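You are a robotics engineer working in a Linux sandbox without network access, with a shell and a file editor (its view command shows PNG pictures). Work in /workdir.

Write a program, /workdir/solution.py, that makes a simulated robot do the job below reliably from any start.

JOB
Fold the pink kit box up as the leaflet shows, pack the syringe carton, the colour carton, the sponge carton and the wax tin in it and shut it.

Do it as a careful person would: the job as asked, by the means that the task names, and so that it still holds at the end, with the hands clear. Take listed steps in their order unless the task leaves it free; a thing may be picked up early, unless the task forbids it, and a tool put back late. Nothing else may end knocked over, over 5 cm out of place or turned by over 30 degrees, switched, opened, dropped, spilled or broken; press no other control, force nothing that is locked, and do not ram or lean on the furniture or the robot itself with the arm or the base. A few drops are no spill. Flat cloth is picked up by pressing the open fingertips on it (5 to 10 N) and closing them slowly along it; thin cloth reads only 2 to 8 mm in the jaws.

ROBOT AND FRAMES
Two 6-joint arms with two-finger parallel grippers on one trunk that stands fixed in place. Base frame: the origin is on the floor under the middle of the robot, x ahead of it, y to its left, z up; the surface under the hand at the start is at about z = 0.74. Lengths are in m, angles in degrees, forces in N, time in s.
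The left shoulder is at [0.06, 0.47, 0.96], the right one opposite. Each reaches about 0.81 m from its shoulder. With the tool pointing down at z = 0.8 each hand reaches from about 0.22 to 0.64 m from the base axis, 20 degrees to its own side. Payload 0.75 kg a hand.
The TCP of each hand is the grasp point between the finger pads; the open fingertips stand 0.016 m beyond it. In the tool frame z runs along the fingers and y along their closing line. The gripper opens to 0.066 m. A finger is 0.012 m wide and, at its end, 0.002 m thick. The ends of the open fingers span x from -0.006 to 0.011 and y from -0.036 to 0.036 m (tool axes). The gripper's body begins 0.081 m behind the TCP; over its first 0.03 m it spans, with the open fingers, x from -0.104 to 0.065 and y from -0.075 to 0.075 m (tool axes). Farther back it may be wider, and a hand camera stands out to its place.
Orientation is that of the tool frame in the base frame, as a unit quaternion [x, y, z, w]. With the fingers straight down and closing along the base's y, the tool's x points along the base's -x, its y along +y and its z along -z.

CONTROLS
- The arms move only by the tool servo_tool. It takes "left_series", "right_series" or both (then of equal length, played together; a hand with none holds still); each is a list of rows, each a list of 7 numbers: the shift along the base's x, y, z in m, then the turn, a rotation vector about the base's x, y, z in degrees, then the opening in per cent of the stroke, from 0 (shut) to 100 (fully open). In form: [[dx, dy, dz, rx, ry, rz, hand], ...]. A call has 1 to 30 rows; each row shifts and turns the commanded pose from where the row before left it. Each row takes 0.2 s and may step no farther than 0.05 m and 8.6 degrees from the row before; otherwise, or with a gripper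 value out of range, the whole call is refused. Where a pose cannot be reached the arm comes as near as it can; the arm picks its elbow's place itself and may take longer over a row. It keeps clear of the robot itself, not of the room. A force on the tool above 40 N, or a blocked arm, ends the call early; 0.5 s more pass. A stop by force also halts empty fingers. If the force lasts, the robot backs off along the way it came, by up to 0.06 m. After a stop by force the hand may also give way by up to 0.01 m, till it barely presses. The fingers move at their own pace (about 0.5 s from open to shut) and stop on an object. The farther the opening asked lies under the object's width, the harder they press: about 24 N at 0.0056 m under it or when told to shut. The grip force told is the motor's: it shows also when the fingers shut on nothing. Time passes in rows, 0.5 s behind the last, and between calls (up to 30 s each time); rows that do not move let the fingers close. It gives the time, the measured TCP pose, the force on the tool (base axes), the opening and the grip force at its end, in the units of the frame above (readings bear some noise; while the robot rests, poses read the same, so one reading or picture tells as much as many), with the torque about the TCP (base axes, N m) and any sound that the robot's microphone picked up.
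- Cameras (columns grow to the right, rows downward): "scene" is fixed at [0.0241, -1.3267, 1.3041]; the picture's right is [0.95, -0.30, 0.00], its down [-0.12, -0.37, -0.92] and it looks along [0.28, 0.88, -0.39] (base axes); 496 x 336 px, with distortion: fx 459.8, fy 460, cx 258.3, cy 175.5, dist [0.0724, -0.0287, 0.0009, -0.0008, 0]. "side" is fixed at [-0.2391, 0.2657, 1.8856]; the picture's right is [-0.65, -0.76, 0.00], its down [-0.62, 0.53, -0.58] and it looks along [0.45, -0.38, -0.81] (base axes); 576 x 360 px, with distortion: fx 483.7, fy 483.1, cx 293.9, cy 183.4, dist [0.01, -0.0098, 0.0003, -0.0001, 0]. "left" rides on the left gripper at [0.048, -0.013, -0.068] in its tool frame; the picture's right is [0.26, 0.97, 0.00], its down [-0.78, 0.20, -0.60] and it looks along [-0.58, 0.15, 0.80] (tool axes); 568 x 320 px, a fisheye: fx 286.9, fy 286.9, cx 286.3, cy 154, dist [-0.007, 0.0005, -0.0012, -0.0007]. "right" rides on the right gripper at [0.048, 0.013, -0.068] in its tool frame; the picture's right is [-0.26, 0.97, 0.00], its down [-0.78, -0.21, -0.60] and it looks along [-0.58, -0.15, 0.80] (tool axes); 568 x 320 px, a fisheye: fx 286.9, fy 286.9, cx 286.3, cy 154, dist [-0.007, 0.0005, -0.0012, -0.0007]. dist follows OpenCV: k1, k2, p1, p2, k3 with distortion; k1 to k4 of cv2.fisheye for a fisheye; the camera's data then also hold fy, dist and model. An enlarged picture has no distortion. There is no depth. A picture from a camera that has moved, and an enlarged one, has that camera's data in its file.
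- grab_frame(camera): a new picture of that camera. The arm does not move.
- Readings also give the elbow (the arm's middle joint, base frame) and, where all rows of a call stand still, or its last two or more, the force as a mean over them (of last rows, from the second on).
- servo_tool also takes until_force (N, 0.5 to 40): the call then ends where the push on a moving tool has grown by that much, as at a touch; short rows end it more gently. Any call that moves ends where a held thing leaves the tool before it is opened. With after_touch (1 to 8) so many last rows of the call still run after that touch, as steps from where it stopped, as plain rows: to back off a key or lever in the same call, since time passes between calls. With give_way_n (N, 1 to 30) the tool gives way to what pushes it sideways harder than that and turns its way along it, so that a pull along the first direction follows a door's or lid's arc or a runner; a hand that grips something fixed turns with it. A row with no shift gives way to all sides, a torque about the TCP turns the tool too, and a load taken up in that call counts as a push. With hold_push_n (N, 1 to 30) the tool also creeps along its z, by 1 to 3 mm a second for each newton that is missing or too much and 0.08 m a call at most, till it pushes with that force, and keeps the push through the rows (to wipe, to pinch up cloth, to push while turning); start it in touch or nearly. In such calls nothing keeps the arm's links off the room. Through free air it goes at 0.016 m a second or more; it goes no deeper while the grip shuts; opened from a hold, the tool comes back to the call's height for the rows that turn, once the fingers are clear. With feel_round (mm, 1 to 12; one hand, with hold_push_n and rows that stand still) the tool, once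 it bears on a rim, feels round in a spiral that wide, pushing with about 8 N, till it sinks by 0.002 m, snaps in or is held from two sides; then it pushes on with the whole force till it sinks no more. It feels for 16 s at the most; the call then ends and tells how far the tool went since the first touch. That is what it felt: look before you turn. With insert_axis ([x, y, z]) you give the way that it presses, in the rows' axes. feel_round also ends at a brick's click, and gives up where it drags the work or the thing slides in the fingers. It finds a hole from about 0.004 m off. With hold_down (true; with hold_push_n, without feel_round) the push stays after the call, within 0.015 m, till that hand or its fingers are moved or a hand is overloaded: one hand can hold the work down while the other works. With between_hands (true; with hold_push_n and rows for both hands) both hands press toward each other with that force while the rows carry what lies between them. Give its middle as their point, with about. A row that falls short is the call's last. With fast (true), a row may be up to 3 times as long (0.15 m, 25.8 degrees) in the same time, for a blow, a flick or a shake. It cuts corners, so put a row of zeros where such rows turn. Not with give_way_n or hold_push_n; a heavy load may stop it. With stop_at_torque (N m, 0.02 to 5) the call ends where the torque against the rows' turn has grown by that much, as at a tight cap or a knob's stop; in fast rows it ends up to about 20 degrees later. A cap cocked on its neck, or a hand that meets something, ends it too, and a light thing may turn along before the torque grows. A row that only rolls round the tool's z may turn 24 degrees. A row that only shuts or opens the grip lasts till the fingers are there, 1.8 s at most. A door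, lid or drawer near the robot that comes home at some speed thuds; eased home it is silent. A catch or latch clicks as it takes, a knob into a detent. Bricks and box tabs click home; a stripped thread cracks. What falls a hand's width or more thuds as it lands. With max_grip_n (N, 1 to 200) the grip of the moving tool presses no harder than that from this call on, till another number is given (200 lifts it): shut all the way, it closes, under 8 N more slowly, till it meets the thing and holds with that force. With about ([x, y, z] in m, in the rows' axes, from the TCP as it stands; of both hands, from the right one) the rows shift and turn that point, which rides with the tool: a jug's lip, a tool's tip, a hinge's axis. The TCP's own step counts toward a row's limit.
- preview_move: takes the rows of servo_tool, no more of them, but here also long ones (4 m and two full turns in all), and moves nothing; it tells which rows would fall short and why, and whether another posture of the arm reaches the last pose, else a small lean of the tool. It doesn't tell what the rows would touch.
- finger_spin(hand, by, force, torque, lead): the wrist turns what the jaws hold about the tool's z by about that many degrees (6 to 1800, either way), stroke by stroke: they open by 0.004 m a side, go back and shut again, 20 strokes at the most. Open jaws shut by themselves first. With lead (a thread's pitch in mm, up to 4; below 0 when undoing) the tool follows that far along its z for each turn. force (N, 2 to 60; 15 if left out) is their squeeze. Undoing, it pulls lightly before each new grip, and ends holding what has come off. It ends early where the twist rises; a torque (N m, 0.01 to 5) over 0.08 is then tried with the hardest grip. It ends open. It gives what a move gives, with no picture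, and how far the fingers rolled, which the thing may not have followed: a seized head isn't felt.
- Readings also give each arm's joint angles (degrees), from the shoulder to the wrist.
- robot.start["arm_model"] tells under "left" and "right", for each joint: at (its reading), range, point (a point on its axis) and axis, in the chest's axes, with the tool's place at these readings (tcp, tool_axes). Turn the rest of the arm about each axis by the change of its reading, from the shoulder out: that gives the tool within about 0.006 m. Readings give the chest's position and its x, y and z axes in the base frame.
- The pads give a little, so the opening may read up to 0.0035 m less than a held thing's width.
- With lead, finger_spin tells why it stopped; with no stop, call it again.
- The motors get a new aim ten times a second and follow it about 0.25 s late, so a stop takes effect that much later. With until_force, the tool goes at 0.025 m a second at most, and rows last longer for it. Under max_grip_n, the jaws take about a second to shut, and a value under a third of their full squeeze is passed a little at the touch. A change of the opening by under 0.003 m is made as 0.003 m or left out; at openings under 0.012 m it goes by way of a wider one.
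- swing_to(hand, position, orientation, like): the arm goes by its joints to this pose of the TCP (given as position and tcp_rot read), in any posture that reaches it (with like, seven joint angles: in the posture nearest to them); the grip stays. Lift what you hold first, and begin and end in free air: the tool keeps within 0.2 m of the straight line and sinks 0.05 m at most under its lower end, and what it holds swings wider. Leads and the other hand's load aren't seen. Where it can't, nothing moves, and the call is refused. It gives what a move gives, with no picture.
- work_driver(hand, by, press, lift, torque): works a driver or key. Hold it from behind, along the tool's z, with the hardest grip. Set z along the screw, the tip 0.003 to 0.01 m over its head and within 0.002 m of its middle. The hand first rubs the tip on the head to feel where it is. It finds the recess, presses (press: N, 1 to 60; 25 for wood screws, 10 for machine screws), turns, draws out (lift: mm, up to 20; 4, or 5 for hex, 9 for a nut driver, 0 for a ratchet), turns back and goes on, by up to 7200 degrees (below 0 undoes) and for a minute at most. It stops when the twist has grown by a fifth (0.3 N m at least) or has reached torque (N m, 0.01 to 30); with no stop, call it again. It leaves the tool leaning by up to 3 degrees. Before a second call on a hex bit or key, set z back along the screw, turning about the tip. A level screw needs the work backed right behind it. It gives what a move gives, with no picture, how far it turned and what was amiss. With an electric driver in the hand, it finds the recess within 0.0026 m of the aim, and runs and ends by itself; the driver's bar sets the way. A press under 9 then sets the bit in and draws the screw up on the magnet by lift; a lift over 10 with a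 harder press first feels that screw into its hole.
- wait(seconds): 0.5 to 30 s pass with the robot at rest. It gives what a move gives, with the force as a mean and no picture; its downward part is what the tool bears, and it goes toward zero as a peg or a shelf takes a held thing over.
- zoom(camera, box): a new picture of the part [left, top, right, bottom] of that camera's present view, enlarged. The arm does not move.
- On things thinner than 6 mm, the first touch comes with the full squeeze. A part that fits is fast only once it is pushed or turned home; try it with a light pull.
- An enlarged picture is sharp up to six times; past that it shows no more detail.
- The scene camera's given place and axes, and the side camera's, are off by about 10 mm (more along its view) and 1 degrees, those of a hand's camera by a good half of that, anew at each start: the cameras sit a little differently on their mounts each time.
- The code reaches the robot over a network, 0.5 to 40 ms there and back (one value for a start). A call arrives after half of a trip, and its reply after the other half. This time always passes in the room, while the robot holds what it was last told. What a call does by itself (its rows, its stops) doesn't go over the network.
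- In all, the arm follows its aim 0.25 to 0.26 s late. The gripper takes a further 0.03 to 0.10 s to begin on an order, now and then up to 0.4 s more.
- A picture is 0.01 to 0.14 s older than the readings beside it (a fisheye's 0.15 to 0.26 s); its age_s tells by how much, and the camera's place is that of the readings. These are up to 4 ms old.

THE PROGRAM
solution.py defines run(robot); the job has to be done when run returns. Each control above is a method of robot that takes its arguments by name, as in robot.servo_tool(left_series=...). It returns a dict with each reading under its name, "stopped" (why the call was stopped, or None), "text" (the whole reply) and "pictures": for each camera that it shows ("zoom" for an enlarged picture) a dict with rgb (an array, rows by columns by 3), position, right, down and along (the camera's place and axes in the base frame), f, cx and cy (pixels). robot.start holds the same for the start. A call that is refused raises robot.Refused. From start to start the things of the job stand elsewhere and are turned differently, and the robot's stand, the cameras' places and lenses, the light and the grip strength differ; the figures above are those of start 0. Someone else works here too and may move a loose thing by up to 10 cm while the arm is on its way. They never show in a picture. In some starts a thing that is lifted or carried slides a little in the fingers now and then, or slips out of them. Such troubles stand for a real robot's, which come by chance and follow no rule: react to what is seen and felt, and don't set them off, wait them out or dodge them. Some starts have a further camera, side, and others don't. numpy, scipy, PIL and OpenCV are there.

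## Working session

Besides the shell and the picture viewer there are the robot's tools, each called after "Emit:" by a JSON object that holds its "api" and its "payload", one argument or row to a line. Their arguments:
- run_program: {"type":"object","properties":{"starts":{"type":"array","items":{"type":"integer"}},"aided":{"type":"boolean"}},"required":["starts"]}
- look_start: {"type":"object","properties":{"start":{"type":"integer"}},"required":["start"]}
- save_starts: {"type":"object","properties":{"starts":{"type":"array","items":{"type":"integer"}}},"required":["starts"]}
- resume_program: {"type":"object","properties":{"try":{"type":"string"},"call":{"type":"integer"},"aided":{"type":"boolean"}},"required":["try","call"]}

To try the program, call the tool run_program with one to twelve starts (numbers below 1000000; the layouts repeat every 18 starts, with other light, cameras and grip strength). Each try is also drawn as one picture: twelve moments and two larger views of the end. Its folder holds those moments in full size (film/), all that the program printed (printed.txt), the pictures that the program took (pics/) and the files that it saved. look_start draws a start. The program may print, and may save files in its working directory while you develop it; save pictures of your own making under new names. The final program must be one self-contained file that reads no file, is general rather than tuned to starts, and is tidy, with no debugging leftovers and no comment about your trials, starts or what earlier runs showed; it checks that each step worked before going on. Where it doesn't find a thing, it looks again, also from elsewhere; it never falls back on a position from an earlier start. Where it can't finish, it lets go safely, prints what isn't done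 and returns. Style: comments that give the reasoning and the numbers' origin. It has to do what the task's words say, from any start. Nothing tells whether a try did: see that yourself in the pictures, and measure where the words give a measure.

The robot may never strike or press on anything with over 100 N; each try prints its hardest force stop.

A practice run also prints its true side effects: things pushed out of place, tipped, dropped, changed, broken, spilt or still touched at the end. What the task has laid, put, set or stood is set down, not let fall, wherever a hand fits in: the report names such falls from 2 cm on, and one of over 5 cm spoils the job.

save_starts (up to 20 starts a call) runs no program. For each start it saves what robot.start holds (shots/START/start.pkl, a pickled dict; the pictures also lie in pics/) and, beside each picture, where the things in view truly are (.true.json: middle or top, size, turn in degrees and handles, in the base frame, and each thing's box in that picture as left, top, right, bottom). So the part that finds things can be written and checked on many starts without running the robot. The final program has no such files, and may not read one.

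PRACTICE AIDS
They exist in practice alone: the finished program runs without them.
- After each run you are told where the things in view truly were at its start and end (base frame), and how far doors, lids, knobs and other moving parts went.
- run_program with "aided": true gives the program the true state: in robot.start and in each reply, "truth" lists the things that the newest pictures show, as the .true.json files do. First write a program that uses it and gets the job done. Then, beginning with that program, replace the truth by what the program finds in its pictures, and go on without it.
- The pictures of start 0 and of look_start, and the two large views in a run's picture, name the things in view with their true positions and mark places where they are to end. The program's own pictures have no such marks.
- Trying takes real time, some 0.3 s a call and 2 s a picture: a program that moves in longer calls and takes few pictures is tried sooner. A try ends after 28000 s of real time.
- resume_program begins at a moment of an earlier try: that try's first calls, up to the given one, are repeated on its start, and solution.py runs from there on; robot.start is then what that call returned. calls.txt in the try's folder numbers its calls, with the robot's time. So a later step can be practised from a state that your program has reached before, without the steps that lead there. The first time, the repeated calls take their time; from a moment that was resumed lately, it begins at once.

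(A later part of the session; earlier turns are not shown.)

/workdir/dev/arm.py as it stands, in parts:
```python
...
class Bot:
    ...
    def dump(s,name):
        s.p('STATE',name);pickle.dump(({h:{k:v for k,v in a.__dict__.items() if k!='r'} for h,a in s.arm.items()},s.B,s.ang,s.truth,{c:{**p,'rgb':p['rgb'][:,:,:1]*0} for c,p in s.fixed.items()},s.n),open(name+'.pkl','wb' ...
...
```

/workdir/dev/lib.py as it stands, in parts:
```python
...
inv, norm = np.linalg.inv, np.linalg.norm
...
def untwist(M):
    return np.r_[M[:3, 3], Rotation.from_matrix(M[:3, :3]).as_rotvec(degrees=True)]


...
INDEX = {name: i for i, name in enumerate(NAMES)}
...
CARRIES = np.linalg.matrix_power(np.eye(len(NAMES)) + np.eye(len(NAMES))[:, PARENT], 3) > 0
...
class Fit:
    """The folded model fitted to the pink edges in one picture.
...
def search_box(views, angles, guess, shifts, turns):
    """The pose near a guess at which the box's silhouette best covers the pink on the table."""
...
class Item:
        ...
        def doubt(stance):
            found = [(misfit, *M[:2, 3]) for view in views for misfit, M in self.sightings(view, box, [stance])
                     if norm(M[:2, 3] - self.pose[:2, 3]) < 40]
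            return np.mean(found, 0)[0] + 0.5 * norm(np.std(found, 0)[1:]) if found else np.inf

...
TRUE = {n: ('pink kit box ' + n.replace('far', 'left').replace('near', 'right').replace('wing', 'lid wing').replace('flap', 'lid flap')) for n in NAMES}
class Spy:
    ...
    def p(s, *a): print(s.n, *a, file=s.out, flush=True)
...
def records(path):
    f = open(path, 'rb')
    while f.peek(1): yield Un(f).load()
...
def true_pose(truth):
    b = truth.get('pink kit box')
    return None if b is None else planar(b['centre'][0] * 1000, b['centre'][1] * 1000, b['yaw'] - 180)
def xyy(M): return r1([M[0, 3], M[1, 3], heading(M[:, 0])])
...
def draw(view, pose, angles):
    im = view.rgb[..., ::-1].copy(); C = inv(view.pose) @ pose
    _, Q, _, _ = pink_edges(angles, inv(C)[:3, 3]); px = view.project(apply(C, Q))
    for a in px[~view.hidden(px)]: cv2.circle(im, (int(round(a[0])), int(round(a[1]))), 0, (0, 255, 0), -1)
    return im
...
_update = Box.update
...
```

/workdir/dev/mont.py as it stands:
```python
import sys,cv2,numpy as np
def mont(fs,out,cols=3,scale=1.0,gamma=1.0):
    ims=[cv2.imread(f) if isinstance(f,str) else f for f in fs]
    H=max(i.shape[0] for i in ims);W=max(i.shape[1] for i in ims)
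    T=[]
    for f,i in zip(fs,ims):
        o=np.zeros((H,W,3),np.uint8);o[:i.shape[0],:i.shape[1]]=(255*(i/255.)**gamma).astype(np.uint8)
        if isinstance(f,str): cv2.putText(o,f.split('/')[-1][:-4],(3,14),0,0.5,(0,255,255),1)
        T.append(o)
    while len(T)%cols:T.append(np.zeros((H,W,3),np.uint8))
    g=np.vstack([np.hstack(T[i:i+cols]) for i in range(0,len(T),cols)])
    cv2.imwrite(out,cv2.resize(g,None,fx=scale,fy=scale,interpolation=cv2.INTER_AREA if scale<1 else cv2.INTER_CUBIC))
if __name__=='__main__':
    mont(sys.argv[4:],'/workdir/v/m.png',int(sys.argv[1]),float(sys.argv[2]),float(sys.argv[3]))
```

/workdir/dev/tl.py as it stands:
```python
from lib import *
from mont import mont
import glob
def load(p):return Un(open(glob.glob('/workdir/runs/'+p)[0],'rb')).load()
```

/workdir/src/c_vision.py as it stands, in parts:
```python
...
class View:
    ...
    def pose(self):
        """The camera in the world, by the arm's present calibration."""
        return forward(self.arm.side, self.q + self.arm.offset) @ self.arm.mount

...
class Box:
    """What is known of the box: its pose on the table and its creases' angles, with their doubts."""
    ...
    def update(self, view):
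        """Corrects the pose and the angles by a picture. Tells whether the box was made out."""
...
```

```bash
cd /workdir/dev; sed -e 's/  */ /g' -e 's/\[ /[/g' -e 's/\. / /g' -e 's/\.\]/]/g' ../runs/095_start200/out.txt | grep -v -E '^[0-9]+ w |pick|bring' | head -90 | cut -c1-150
```

```text
0 STEP 0 survey t=0 cpu=0
51 survey box [342 -170 30] err [-2 -2.1 -0.2] leaflet [598 -221 80] n=15
51 STEP 1 clear_the_table t=99 cpu=9
51 best_place [390 -30 4] room 20
115 STEP 2 fold_sides t=220 cpu=23
115 best_place [350 -100 8] room 21
115 best_place [310 -90 30] room 16
128 drag [309, -96, 31]
154 draw_arc fs 0 to 38
156 see r ok 225/0.88 [306 -97 30] err [-1.5 -2.4 -0.6] fs=16(19)?8
158 see r ok 121/0.85 [306 -96 30] err [-1 -1.3 -0.5] fs=18(19)?6
160 see r ok 94/0.82 [305 -95 30] err [-1.5 -0.2 -0.6] fs=18(19)?5
173 draw_arc fs 18 to 71
175 see r ok 224/0.88 [299 -103 31] err [-1.4 -2.5 -0.8] fs=33(30)?10
177 see r ok 104/0.82 [298 -101 31] err [-1.1 -0.2 -0.6] fs=32(30)?9
180 see r ok 168/0.75 [298 -100 31] err [-0.8 0.2 -0.6] fs=32(30)?9
182 see r ok 227/0.92 [297 -102 31] err [-2.7 -1.1 -0.7] fs=32(30)?8
184 see r ok 87/0.81 [298 -101 31] err [-1.5 0 -0.8] fs=31(30)?3
199 draw_arc fs 31 to 95
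201 see r ok 223/0.90 [281 -116 32] err [-1.8 -3 -0.8] fs=45(42)?9
203 see r FAIL 39/0.29 [281 -116 32] err [-1.8 -3 -0.8] fs=45(42)?9
206 see r ok 168/0.80 [280 -112 32] err [-1.2 0.2 -0.8] fs=43(42)?3
206 best_place [330 -80 8] room 21
206 best_place [300 -90 32] room 13
219 drag [299, -91, 32]
235 draw_arc fs 43 to 109
237 see r ok 192/0.89 [276 -107 32] err [-1 -2 -0.6] fs=50(50)?4
237 best_place [330 -80 8] room 21
237 best_place [300 -90 32] room 12
250 drag [297, -90, 32]
268 draw_arc fs 49 to 152
270 see r ok 151/0.76 [283 -104 31] err [6 -3.3 -2.3] fs=81(73)?3 ffe=-10(0)?17 fbe=-8(0)?10 ns=5(0)?10
272 see r ok 69/0.58 [282 -74 33] err [21.4 22.4 0 ] fs=84(73) ffe=-5(0)?13 fbe=-5(0)?8 ns=5(0)?10
275 see r ok 163/0.82 [286 -94 31] err [13.5 3.4 -2.1] bw=8(0)?5 lid=-9(-)?6 fs=85(73) ffe=-5(0)?13 fbe=-4(0)?8 fw=-0(0)?22 ns=12(0)?6
275 best_place [400 -70 -4] room 20
278 see r ok 79/0.58 [288 -95 33] err [14.6 1 -0.4] bw=8(0)?5 lid=-9(0)?6 fs=89(73) ffe=-1(0)?8 fbe=-4(0)?8 fw=-0(0)?22 ns=12(0)?9
290 see r ok 186/0.85 [403 -69 -5] err [2.5 -1.9 -1.2] bw=5(-0)?4 lid=-6(-)?4 fs=88(73) ffe=-1(0)?8 fbe=-2(0)?6 fw=-0(-)?22 ns=12(0)?9
290 carry [403, -69, -5]
292 see r ok 132/0.86 [400 -70 -4] err [-1.1 -2.9 -0.4] bw=5(-0)?4 lid=-6(-)?4 fs=88(73) ffe=-1(0)?8 fbe=-2(-)?6 fw=-0(-)?22 ns=4(0)?5
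292 draw_arc ns 4 to None
294 see r ok 127/0.84 [400 -69 -4] err [-1 -1.7 -0.5] bw=5(-0)?4 lid=-6(-0)?4 fs=88(73) ffe=-1(-)?8 fbe=-2(-)?6 fw=-0(-)?22 ns=1(0)?4
314 draw_arc ns 1 to 42
316 see r ok 312/0.91 [402 -70 -4] err [-2.3 -2.5 -0.5] bw=3(-0) lid=-4(0) fs=86(73) ffe=-1(-)?8 fbe=-1(-)?5 fw=-6(-)?15 ns=18(18)
318 see r ok 126/0.83 [403 -70 -5] err [-1.6 -1.9 -0.6] bw=3(-0) lid=-4(0) fs=86(73) ffe=-1(-)?8 fbe=-1(-)?5 fw=-6(-)?15
333 draw_arc ns 18 to 71
335 see r ok 307/0.91 [414 -70 -6] err [-1.3 -3 -0.9] lid=-3(-0) fs=85(73) ffe=-1(-)?7 fbe=-1(-)?5 fw=-6(-)?11 ns=33(33)
337 see r ok 134/0.87 [414 -70 -6] err [-1.2 -3.6 -0.9] fs=85(73) ffe=-1(-)?7 fbe=-1(0)?5 fw=-6(-)?11
352 draw_arc ns 33 to 98
354 see r ok 294/0.92 [435 -74 -8] err [-0.4 -3.8 -1.1] fs=84(73) ffe=-1(-)?7 fbe=-0(-)?4 fw=-6(-)?10 ns=52(52)
356 see r ok 141/0.88 [435 -74 -8] err [-0.9 -4.3 -0.9] fs=84(73) ffe=-1(-0)?7 fbe=-0(-)?4 fw=-6(-)?10
368 draw_arc ns 52 to 152
370 see r ok 397/0.94 [467 -80 -11] err [0.2 -3.3 -0.6] fs=83(73) ffe=-2(-)?6 fbe=-0(-)?4 fw=-6(-)?9 ns=81(82) nfe=-2(-1) nbe=-1(-1)
370 best_place [400 -70 -4] room 20
372 see r ok 236/0.91 [466 -79 -10] err [-0.5 -1.7 -0.3] fs=82(73) ffe=-2(-)?6 fw=-6(-)?9
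384 see r ok 225/0.90 [402 -72 -4] err [-0.1 -1.9 -1.2] fs=82(73) ffe=-2(-0)?6 fw=-6(-)?9
384 carry [402, -72, -4]
386 see r ok 123/0.85 [400 -72 -4] err [-1.7 -2.3 -1.1] fs=82(73) ffe=-2(-0)?6 fw=-6(-)?9
398 draw_arc ns 81 to 152
400 see r ok 374/0.93 [438 -79 -7] err [-0.9 -3.5 -1.1] fs=81(72) ffe=-2(-)?6 fw=-6(-)?8 ns=83(84) nfe=-2(-0) nbe=-1(-0)
402 see r ok 125/0.86 [437 -77 -7] err [-1.8 -1.1 -0.9] fs=81(72) ffe=-2(-0)?6 fw=-6(-)?8
414 draw_arc ns 83 to 160
416 see r ok 403/0.93 [472 -88 -11] err [0.2 -3.6 -0.9] fs=80(72) ffe=-1(-)?5 fw=-6(-)?7 ns=86(88) nfe=-12(-11) nbe=-11(-11)
416 STEP 3 fold_ears t=1125 cpu=59
416 best_place [390 -30 4] room 20
443 see r ok 259/0.92 [471 -88 -10] err [-0.2 -3.8 -0.5] fs=80(72) ffe=-1(-)?5 fw=-6(-)?8
452 see r ok 235/0.89 [391 -28 4] err [-1.5 -3.4 -0.9] fs=79(72) ffe=-1(-0)?5 fw=-6(-)?7
452 carry [391, -28, 4]
455 see l ok 127/0.86 [393 -29 4] err [0.8 -4.4 -1.1] fs=79(72) ffe=-0(-0)?4 fw=-5(-)?6
463 see r ok 469/0.94 [392 -29 4] err [-0.9 -4.3 -1 ] fs=79(72) fw=-3(-)?5
465 see r ok 126/0.86 [391 -29 4] err [-1.3 -4.1 -0.8] fs=79(72) fw=-3(-)?5
473 sweep_ear nbe to 154
475 see r ok 308/0.87 [391 -28 4] err [-1.3 -3.4 -0.8] fs=78(72) fw=-3(-)?4 nbe=94(92)
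477 see r ok 203/0.91 [391 -29 4] err [-1.2 -3.5 -0.8] fs=76(72) fw=-3(-)?4
479 see r ok 190/0.84 [392 -27 4] err [0.1 -2.3 -1.3] fs=75(72)
489 sweep_ear fbe to 154
491 see r ok 205/0.90 [391 -28 4] err [-0.8 -3.3 -0.6] fs=74(69) fbe=95(93)
496 see r ok 144/0.87 [390 -26 4] err [-1.2 -2.1 -0.7] fs=73(69)
503 see l ok 458/0.94 [393 -28 4] err [1.8 -4.1 -0.6] fs=73(69)
505 see l ok 191/0.85 [394 -28 4] err [2.2 -4.4 -0.7] fs=73(69)
513 sweep_ear nfe to 145
515 see l ok 322/0.90 [392 -28 5] err [1.1 -4.2 -0.4] fs=73(69) nfe=86(85)
517 see l ok 156/0.87 [393 -27 4] err [1.6 -3.2 -0.7] fs=72(69)
519 see l ok 169/0.85 [395 -28 4] err [3.4 -4.6 -0.9] fs=72(69)
529 sweep_ear ffe to 145
531 see l ok 166/0.88 [392 -28 4] err [0.5 -2.8 -0.7] fs=70(60) ffe=87(86)
533 STEP 4 raise_front t=1468 cpu=75
536 see l ok 70/0.78 [391 -29 4] err [1.1 -3.3 -0.9] fs=70(60)
557 draw_arc iw 0 to 40
559 see r ok 78/0.78 [391 -31 4] err [1.2 -0.5 -1.2] iw=12(8)?4 fs=70(60)
568 see l ok 102/0.65 [395 -37 4] err [4 -7.3 -0.9] iw=12(8)?6 fs=68(60)
```

```bash
cd /workdir/dev; cat > /tmp/a.py <<'EOF'
from tl import *
np.set_printoptions(suppress=True, precision=1)
ims=[]
for r in records('/workdir/runs/095_start200/data.pkl'):
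    if r[0]=='update' and r[1] in (270,272,275,278,290,316):
        _,n,v,(pose,ang,doubt),T=r
        b=Box(); b.pose,b.angles,b.doubt=pose.copy(),ang.copy(),doubt.copy()
        ok=_update(b,v) if 0 else Box.update.__globals__['_update'](b,v)
        im=draw(v,b.pose,b.angles); cv2.putText(im,str(n),(5,20),0,0.7,(0,255,255),2); ims.append(im)
        print(n, 'prior', xyy(pose), 'true', xyy(true_pose(T)), 'fit', xyy(b.pose), 'fs prior %.0f+-%.0f -> %.0f+-%.1f'%(ang[INDEX['far side']],doubt[INDEX['far side']],b['far side'],b.doubt[INDEX['far side']]))
mont(ims,'/workdir/v/m.png',2,1)
EOF
PYTHONPATH=.:$PYTHONPATH python3 /tmp/a.py; sed -n 138,223p ../src/c_vision.py
```

```text
270 prior [296.3 -87.1  31.7] true [ 276. -104.   33.] fit [ 282.8 -103.5   30.7] fs prior 87+-12 -> 81+-3.1
272 prior [ 282.8 -103.5   30.7] true [ 276. -104.   33.] fit [281.7 -73.6  33. ] fs prior 81+-3 -> 84+-2.8
275 prior [281.7 -73.6  33. ] true [ 276. -104.   33.] fit [285.5 -93.8  30.9] fs prior 84+-3 -> 85+-2.4
278 prior [285.5 -93.8  30.9] true [ 276. -104.   33.] fit [287.7 -95.2  32.6] fs prior 85+-2 -> 89+-1.6
290 prior [400. -70.  -4.] true [401. -67.  -4.] fit [403.3 -69.   -5.2] fs prior 89+-2 -> 88+-1.5
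316 prior [399.9 -68.6  -4.5] true [405. -68.  -4.] fit [402.5 -70.3  -4.5] fs prior 88+-2 -> 86+-1.5
        x += step
    if (abs(offsets) < 1).sum() < 0.6 * len(P):
        raise Trouble('the %s hand does not make out its fingers' % view.arm.side)
    return mount, information + np.diag(sigma ** -2.0)


# ------------------------------------------------------------------------------- following the box

LEAST_STEP = 8  # of red minus green over 2 px; the card's edges give 15 to 35, the grain 2 or 3


class Fit:
    """The folded model fitted to the pink edges in one picture.

    `sigma` tells how far the box's pose (shifts, turns) and each crease may be from the guess.
    Panels that `skip` marks are left out.
    """

    def __init__(self, view, pose, angles, sigma, skip=None):
        x, to_camera = np.zeros(len(sigma)), inv(view.pose)
        for widest in (24, 16, 10, 6, 4, 3, 3):
            C = to_camera @ pose @ twist(x[:6])
            F = panel_frames(angles + x[6:])
            panel, P, along, across = pink_edges(angles + x[6:], inv(C)[:3, 3])
            pixels, normals, gain = view.edge_normals(C, P, along, across)
            use = ~view.hidden(pixels) & (True if skip is None else ~skip[panel])
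            panel, P, pixels, normals, gain = (a[use] for a in (panel, P, pixels, normals, gain))
            swing = np.cross(np.einsum('nij,nj->ni', F[:, :3, :3], AXIS), P[:, None] - apply(F, PIVOT))
            A = np.c_[gain, np.radians(np.cross(P, gain)),
                      np.radians((swing * gain[:, None]).sum(2)) * CARRIES[:, panel].T]
            reach = np.minimum(2.5 + 2.5 * norm(A * sigma, axis=1), widest)
            offsets, height = find_steps(view.pink, pixels, normals, reach)
            seen = (height > LEAST_STEP) & ~view.hidden(pixels + normals * offsets[:, None])
            # The model is good to about 0.5 mm, so near edges count for no more than far ones.
            noise = np.hypot(0.7, 0.5 * norm(gain, axis=1))
            step, self.information = robust_step(A, offsets, seen / noise ** 2, x, sigma, noise * reach / 5)
            x += step
        self.pose, self.angles = pose @ twist(x[:6]), angles + x[6:]
        self.sigma = np.sqrt(np.diag(inv(self.information + np.diag(sigma ** -2.0))))
        self.expected = np.bincount(panel, minlength=len(NAMES))
        self.found = np.bincount(panel, seen & (abs(offsets - A @ step) < 1.3 * noise), len(NAMES))
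        self.share = self.found.sum() / (self.expected.sum() + 20)


def scan_crease(view, pose, angles, i, choices, skip):
    """How well each of the angles in `choices` for crease i accounts for the edges in the picture."""
    C, angles, scores = inv(view.pose) @ pose, angles.copy(), []
    for angles[i] in choices:
        panel, P, along, across = pink_edges(angles, inv(C)[:3, 3])
        pixels, normals, gain = view.edge_normals(C, P, along, across)
        use = ~view.hidden(pixels) & ~skip[panel]
        _, height = find_steps(view.pink, pixels[use], normals[use], 1 + norm(gain[use], axis=1))
        scores.append((np.clip(height / LEAST_STEP - 0.5, 0, 1) - 0.4).sum())
    return np.array(scores)


def pinkness(colours):
    """1 for the card, -1 for the grey table, the wooden floor and white paper."""
    return np.clip(((colours[..., 0] - colours[..., 1]) / (colours.sum(-1) + 30) - 0.07) / 0.02, -1, 1)


def search_box(views, angles, guess, shifts, turns):
    """The pose near a guess at which the box's silhouette best covers the pink on the table."""
    cell, half = 4, 100
    reach = half + shifts // cell
    k = np.arange(-reach, reach + 1) * cell
    floor = apply(guess, grid(k, k, [0])[:, :, 0])
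    turns = np.arange(-turns, turns + 1, 3)
    score = np.zeros((len(turns),) + (2 * (reach - half) + 1,) * 2)
    for view in views:
        colours, hidden = view.colours_at(floor)
        evidence = np.float32(pinkness(colours) * ~hidden)
        eye = apply(inv(guess), view.pose[:3, 3])
        for layer, turn in zip(score, turns):
            shape = np.zeros((2 * half + 1,) * 2, np.float32)
            for M, corners in zip(frame(rot(Z, turn)) @ panel_frames(angles), CORNERS):
                P = apply(M, corners)
                P = eye + (P - eye) * (eye[2] / np.maximum(eye[2] - P[:, 2:], 20))
                cv2.fillPoly(shape, [np.round(P[:, 1::-1] / cell + half).astype(np.int32)], 1)
            # Only a band along the silhouette counts: a wide pink surface then scores nothing.
            band = np.ones((13, 13))
            layer += cv2.matchTemplate(evidence, 2 * shape - cv2.dilate(shape, band) - cv2.erode(shape, band),
                                       cv2.TM_CCORR)
    t, i, j = np.unravel_index(score.argmax(), score.shape)
    return guess @ planar(k[half + i], k[half + j], turns[t])
```

View /workdir/v/m.png

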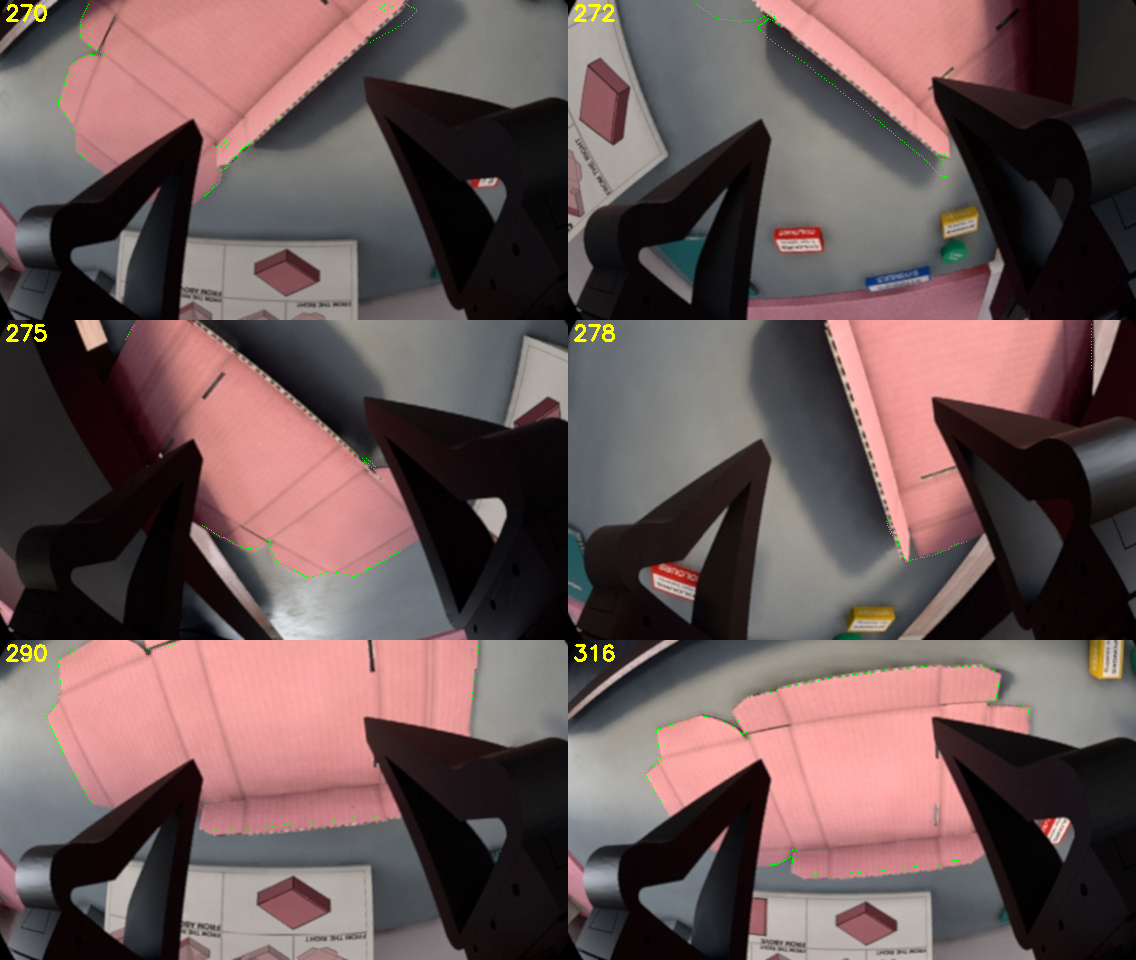

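```bash
cd /workdir/dev; cat > /tmp/scan.py <<'EOF'
from tl import *
import lib, sys, pickle
from multiprocessing import Pool
def one(path):
    out=[]
    for r in records(path+'/data.pkl'):
        if r[0]!='update': continue
        _,n,v,(pose,ang,doubt),T=r
        B=true_pose(T)
        if B is None or T.get(TRUE['wall top'],{}).get('now',0)>70 or ang[INDEX['wall top']]>70: continue
        slid=norm(untwist(inv(B)@pose)[[0,1,5]]*(1,1,3))
        if slid<12 and (doubt<4).all(): continue
        d=np.hypot(doubt,0.3); skip=CARRIES[d>4].any(0)
        sigma = np.r_[8, 8, 0.7, 0.25, 0.25, 2.5, np.clip(d, 0.3 + 0.02 * abs(ang), 4)]
        f=Fit(v,pose,ang,sigma,skip); g=Fit(v,search_box([v],ang,pose,120,30),ang,sigma,skip); h=Fit(v,f.pose,ang,sigma,skip)
        e=lambda f: norm(xyy(inv(B)@f.pose)*(1,1,3))
        out.append((path[-12:],n,slid,f.share,f.found.sum(),e(f),g.share,g.found.sum(),e(g),h.share,h.found.sum(),e(h)))
    return out
if __name__=='__main__':
    with Pool(2) as p: R=sum(p.map(one,sorted(glob.glob('/workdir/runs/09[25]_*'))),[])
    pickle.dump(R,open('/tmp/scan.pkl','wb'))
    print(len(R))
    for r in R:
        if abs(r[5]-r[8])>4 or abs(r[5]-r[11])>4:
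            if r[3]>=0.62: print('%s %d slid %.0f | first %.2f %d e%.0f | search %.2f %d e%.0f | refit %.2f %d e%.0f'%r)
EOF
OMP_NUM_THREADS=1 PYTHONPATH=.:$PYTHONPATH timeout 560 python3 /tmp/scan.py | head -70
```

```text
463
092_start102 304 slid 7 | first 0.74 56 e7 | search 0.12 20 e106 | refit 0.74 56 e7
092_start102 376 slid 7 | first 0.84 108 e7 | search 0.12 25 e85 | refit 0.84 108 e7
092_start102 416 slid 7 | first 0.71 52 e11 | search 0.73 54 e44 | refit 0.71 52 e11
092_start102 602 slid 8 | first 0.84 104 e9 | search 0.14 23 e36 | refit 0.84 104 e9
092_start102 843 slid 9 | first 0.79 90 e7 | search 0.23 27 e16 | refit 0.79 90 e6
092_start102 1063 slid 4 | first 0.83 101 e8 | search 0.08 12 e152 | refit 0.84 103 e8
092_start102 1066 slid 8 | first 0.86 125 e8 | search 0.06 11 e101 | refit 0.86 125 e8
092_start102 1074 slid 7 | first 0.72 105 e11 | search 0.62 101 e34 | refit 0.74 108 e10
092_start102 1096 slid 6 | first 0.69 87 e12 | search 0.20 41 e81 | refit 0.68 88 e12
092_start102 1110 slid 6 | first 0.79 100 e7 | search 0.03 2 e132 | refit 0.80 102 e7
/092_start70 228 slid 5 | first 0.75 61 e5 | search 0.08 17 e116 | refit 0.75 61 e5
/092_start70 355 slid 11 | first 0.64 47 e13 | search 0.68 50 e5 | refit 0.63 46 e14
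/092_start70 358 slid 12 | first 0.68 88 e5 | search 0.06 10 e82 | refit 0.72 91 e5
/092_start70 360 slid 5 | first 0.73 87 e4 | search 0.05 9 e64 | refit 0.74 88 e5
/092_start70 773 slid 7 | first 0.84 108 e5 | search 0.12 20 e157 | refit 0.84 108 e5
/092_start70 801 slid 5 | first 0.73 103 e3 | search 0.20 42 e69 | refit 0.73 103 e3
/092_start70 813 slid 3 | first 0.82 145 e5 | search 0.13 9 e116 | refit 0.81 144 e5
/092_start71 592 slid 5 | first 0.83 101 e8 | search 0.07 11 e149 | refit 0.83 100 e8
/092_start71 617 slid 7 | first 0.83 115 e7 | search 0.24 45 e64 | refit 0.83 115 e7
/092_start71 629 slid 5 | first 0.83 151 e8 | search 0.10 5 e134 | refit 0.84 155 e8
/092_start81 161 slid 2 | first 0.68 52 e2 | search 0.02 2 e153 | refit 0.68 52 e2
/092_start81 208 slid 1 | first 0.73 82 e1 | search 0.12 16 e52 | refit 0.73 82 e1
/092_start81 235 slid 3 | first 0.82 99 e3 | search 0.06 10 e139 | refit 0.82 99 e3
/092_start81 247 slid 2 | first 0.75 67 e4 | search 0.10 14 e81 | refit 0.76 67 e4
/092_start81 307 slid 2 | first 0.86 125 e3 | search 0.24 63 e74 | refit 0.86 127 e2
/092_start81 339 slid 1 | first 0.79 75 e2 | search 0.31 45 e119 | refit 0.79 76 e2
/092_start81 371 slid 3 | first 0.78 76 e3 | search 0.18 27 e128 | refit 0.78 76 e3
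/092_start81 524 slid 3 | first 0.81 100 e2 | search 0.06 12 e115 | refit 0.81 100 e1
/092_start81 551 slid 3 | first 0.75 81 e4 | search 0.09 17 e109 | refit 0.74 79 e4
/092_start81 563 slid 4 | first 0.77 130 e2 | search 0.02 2 e137 | refit 0.77 129 e2
/092_start84 234 slid 3 | first 0.65 39 e4 | search 0.15 25 e204 | refit 0.65 39 e4
/092_start84 330 slid 4 | first 0.86 127 e5 | search 0.27 44 e20 | refit 0.86 127 e5
/092_start84 366 slid 5 | first 0.73 69 e4 | search 0.55 54 e35 | refit 0.73 69 e4
/092_start84 422 slid 4 | first 0.74 62 e6 | search 0.12 16 e72 | refit 0.74 62 e5
/092_start84 450 slid 4 | first 0.74 60 e6 | search 0.05 6 e155 | refit 0.74 60 e6
/092_start84 603 slid 4 | first 0.76 85 e5 | search 0.29 29 e32 | refit 0.76 85 e5
/092_start84 642 slid 4 | first 0.76 84 e5 | search 0.30 57 e115 | refit 0.76 84 e5
/092_start84 683 slid 4 | first 0.82 90 e5 | search 0.14 26 e113 | refit 0.82 90 e5
/092_start84 828 slid 2 | first 0.80 97 e4 | search 0.04 7 e96 | refit 0.80 97 e4
/092_start84 860 slid 6 | first 0.79 98 e9 | search 0.26 44 e66 | refit 0.78 97 e9
/092_start84 874 slid 4 | first 0.82 151 e4 | search 0.33 31 e131 | refit 0.81 151 e4
/092_start99 215 slid 2 | first 0.74 81 e2 | search 0.14 19 e55 | refit 0.73 80 e2
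/092_start99 279 slid 2 | first 0.86 133 e1 | search 0.11 18 e79 | refit 0.86 132 e1
/092_start99 352 slid 2 | first 0.86 131 e1 | search 0.12 22 e105 | refit 0.86 132 e2
/092_start99 560 slid 6 | first 0.84 109 e4 | search 0.11 18 e161 | refit 0.84 108 e4
/092_start99 585 slid 2 | first 0.66 77 e2 | search 0.61 69 e7 | refit 0.66 77 e2
/092_start99 587 slid 2 | first 0.72 102 e4 | search 0.26 51 e73 | refit 0.70 98 e4
/092_start99 594 slid 2 | first 0.66 77 e2 | search 0.58 67 e7 | refit 0.66 77 e2
095_start200 292 slid 5 | first 0.68 57 e4 | search 0.12 15 e73 | refit 0.75 62 e5
095_start200 294 slid 3 | first 0.69 56 e3 | search 0.14 20 e76 | refit 0.69 56 e3
095_start200 356 slid 5 | first 0.88 142 e5 | search 0.14 30 e128 | refit 0.88 140 e5
095_start200 455 slid 5 | first 0.81 84 e6 | search 0.16 18 e42 | refit 0.78 81 e6
095_start200 559 slid 4 | first 0.79 79 e4 | search 0.08 14 e192 | refit 0.77 77 e4
095_start200 585 slid 6 | first 0.78 77 e9 | search 0.17 34 e78 | refit 0.77 77 e8
095_start200 592 slid 6 | first 0.65 68 e7 | search 0.12 17 e77 | refit 0.65 68 e7
095_start200 623 slid 4 | first 0.77 86 e6 | search 0.15 59 e58 | refit 0.76 84 e6
095_start200 627 slid 5 | first 0.84 149 e4 | search 0.17 41 e49 | refit 0.85 151 e4
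095_start200 634 slid 5 | first 0.70 47 e4 | search 0.42 41 e31 | refit 0.71 48 e4
095_start200 645 slid 4 | first 0.81 95 e3 | search 0.05 5 e114 | refit 0.81 95 e3
095_start200 670 slid 4 | first 0.79 99 e4 | search 0.31 83 e33 | refit 0.79 99 e4
095_start201 456 slid 5 | first 0.81 108 e4 | search 0.06 11 e127 | refit 0.81 108 e4
095_start201 482 slid 5 | first 0.74 96 e7 | search 0.21 30 e77 | refit 0.74 96 e6
095_start201 489 slid 5 | first 0.63 78 e5 | search 0.13 16 e62 | refit 0.63 78 e4
095_start201 494 slid 5 | first 0.83 168 e4 | search 0.08 9 e118 | refit 0.83 168 e4
095_start204 248 slid 4 | first 0.77 67 e4 | search 0.13 18 e113 | refit 0.77 67 e4
095_start204 334 slid 22 | first 0.65 102 e22 | search 0.86 139 e4 | refit 0.72 113 e22
095_start204 347 slid 4 | first 0.78 76 e2 | search 0.02 2 e92 | refit 0.79 77 e2
095_start204 620 slid 8 | first 0.74 90 e3 | search 0.05 8 e165 | refit 0.75 91 e3
095_start204 643 slid 5 | first 0.73 100 e11 | search 0.31 57 e72 | refit 0.75 104 e10
```

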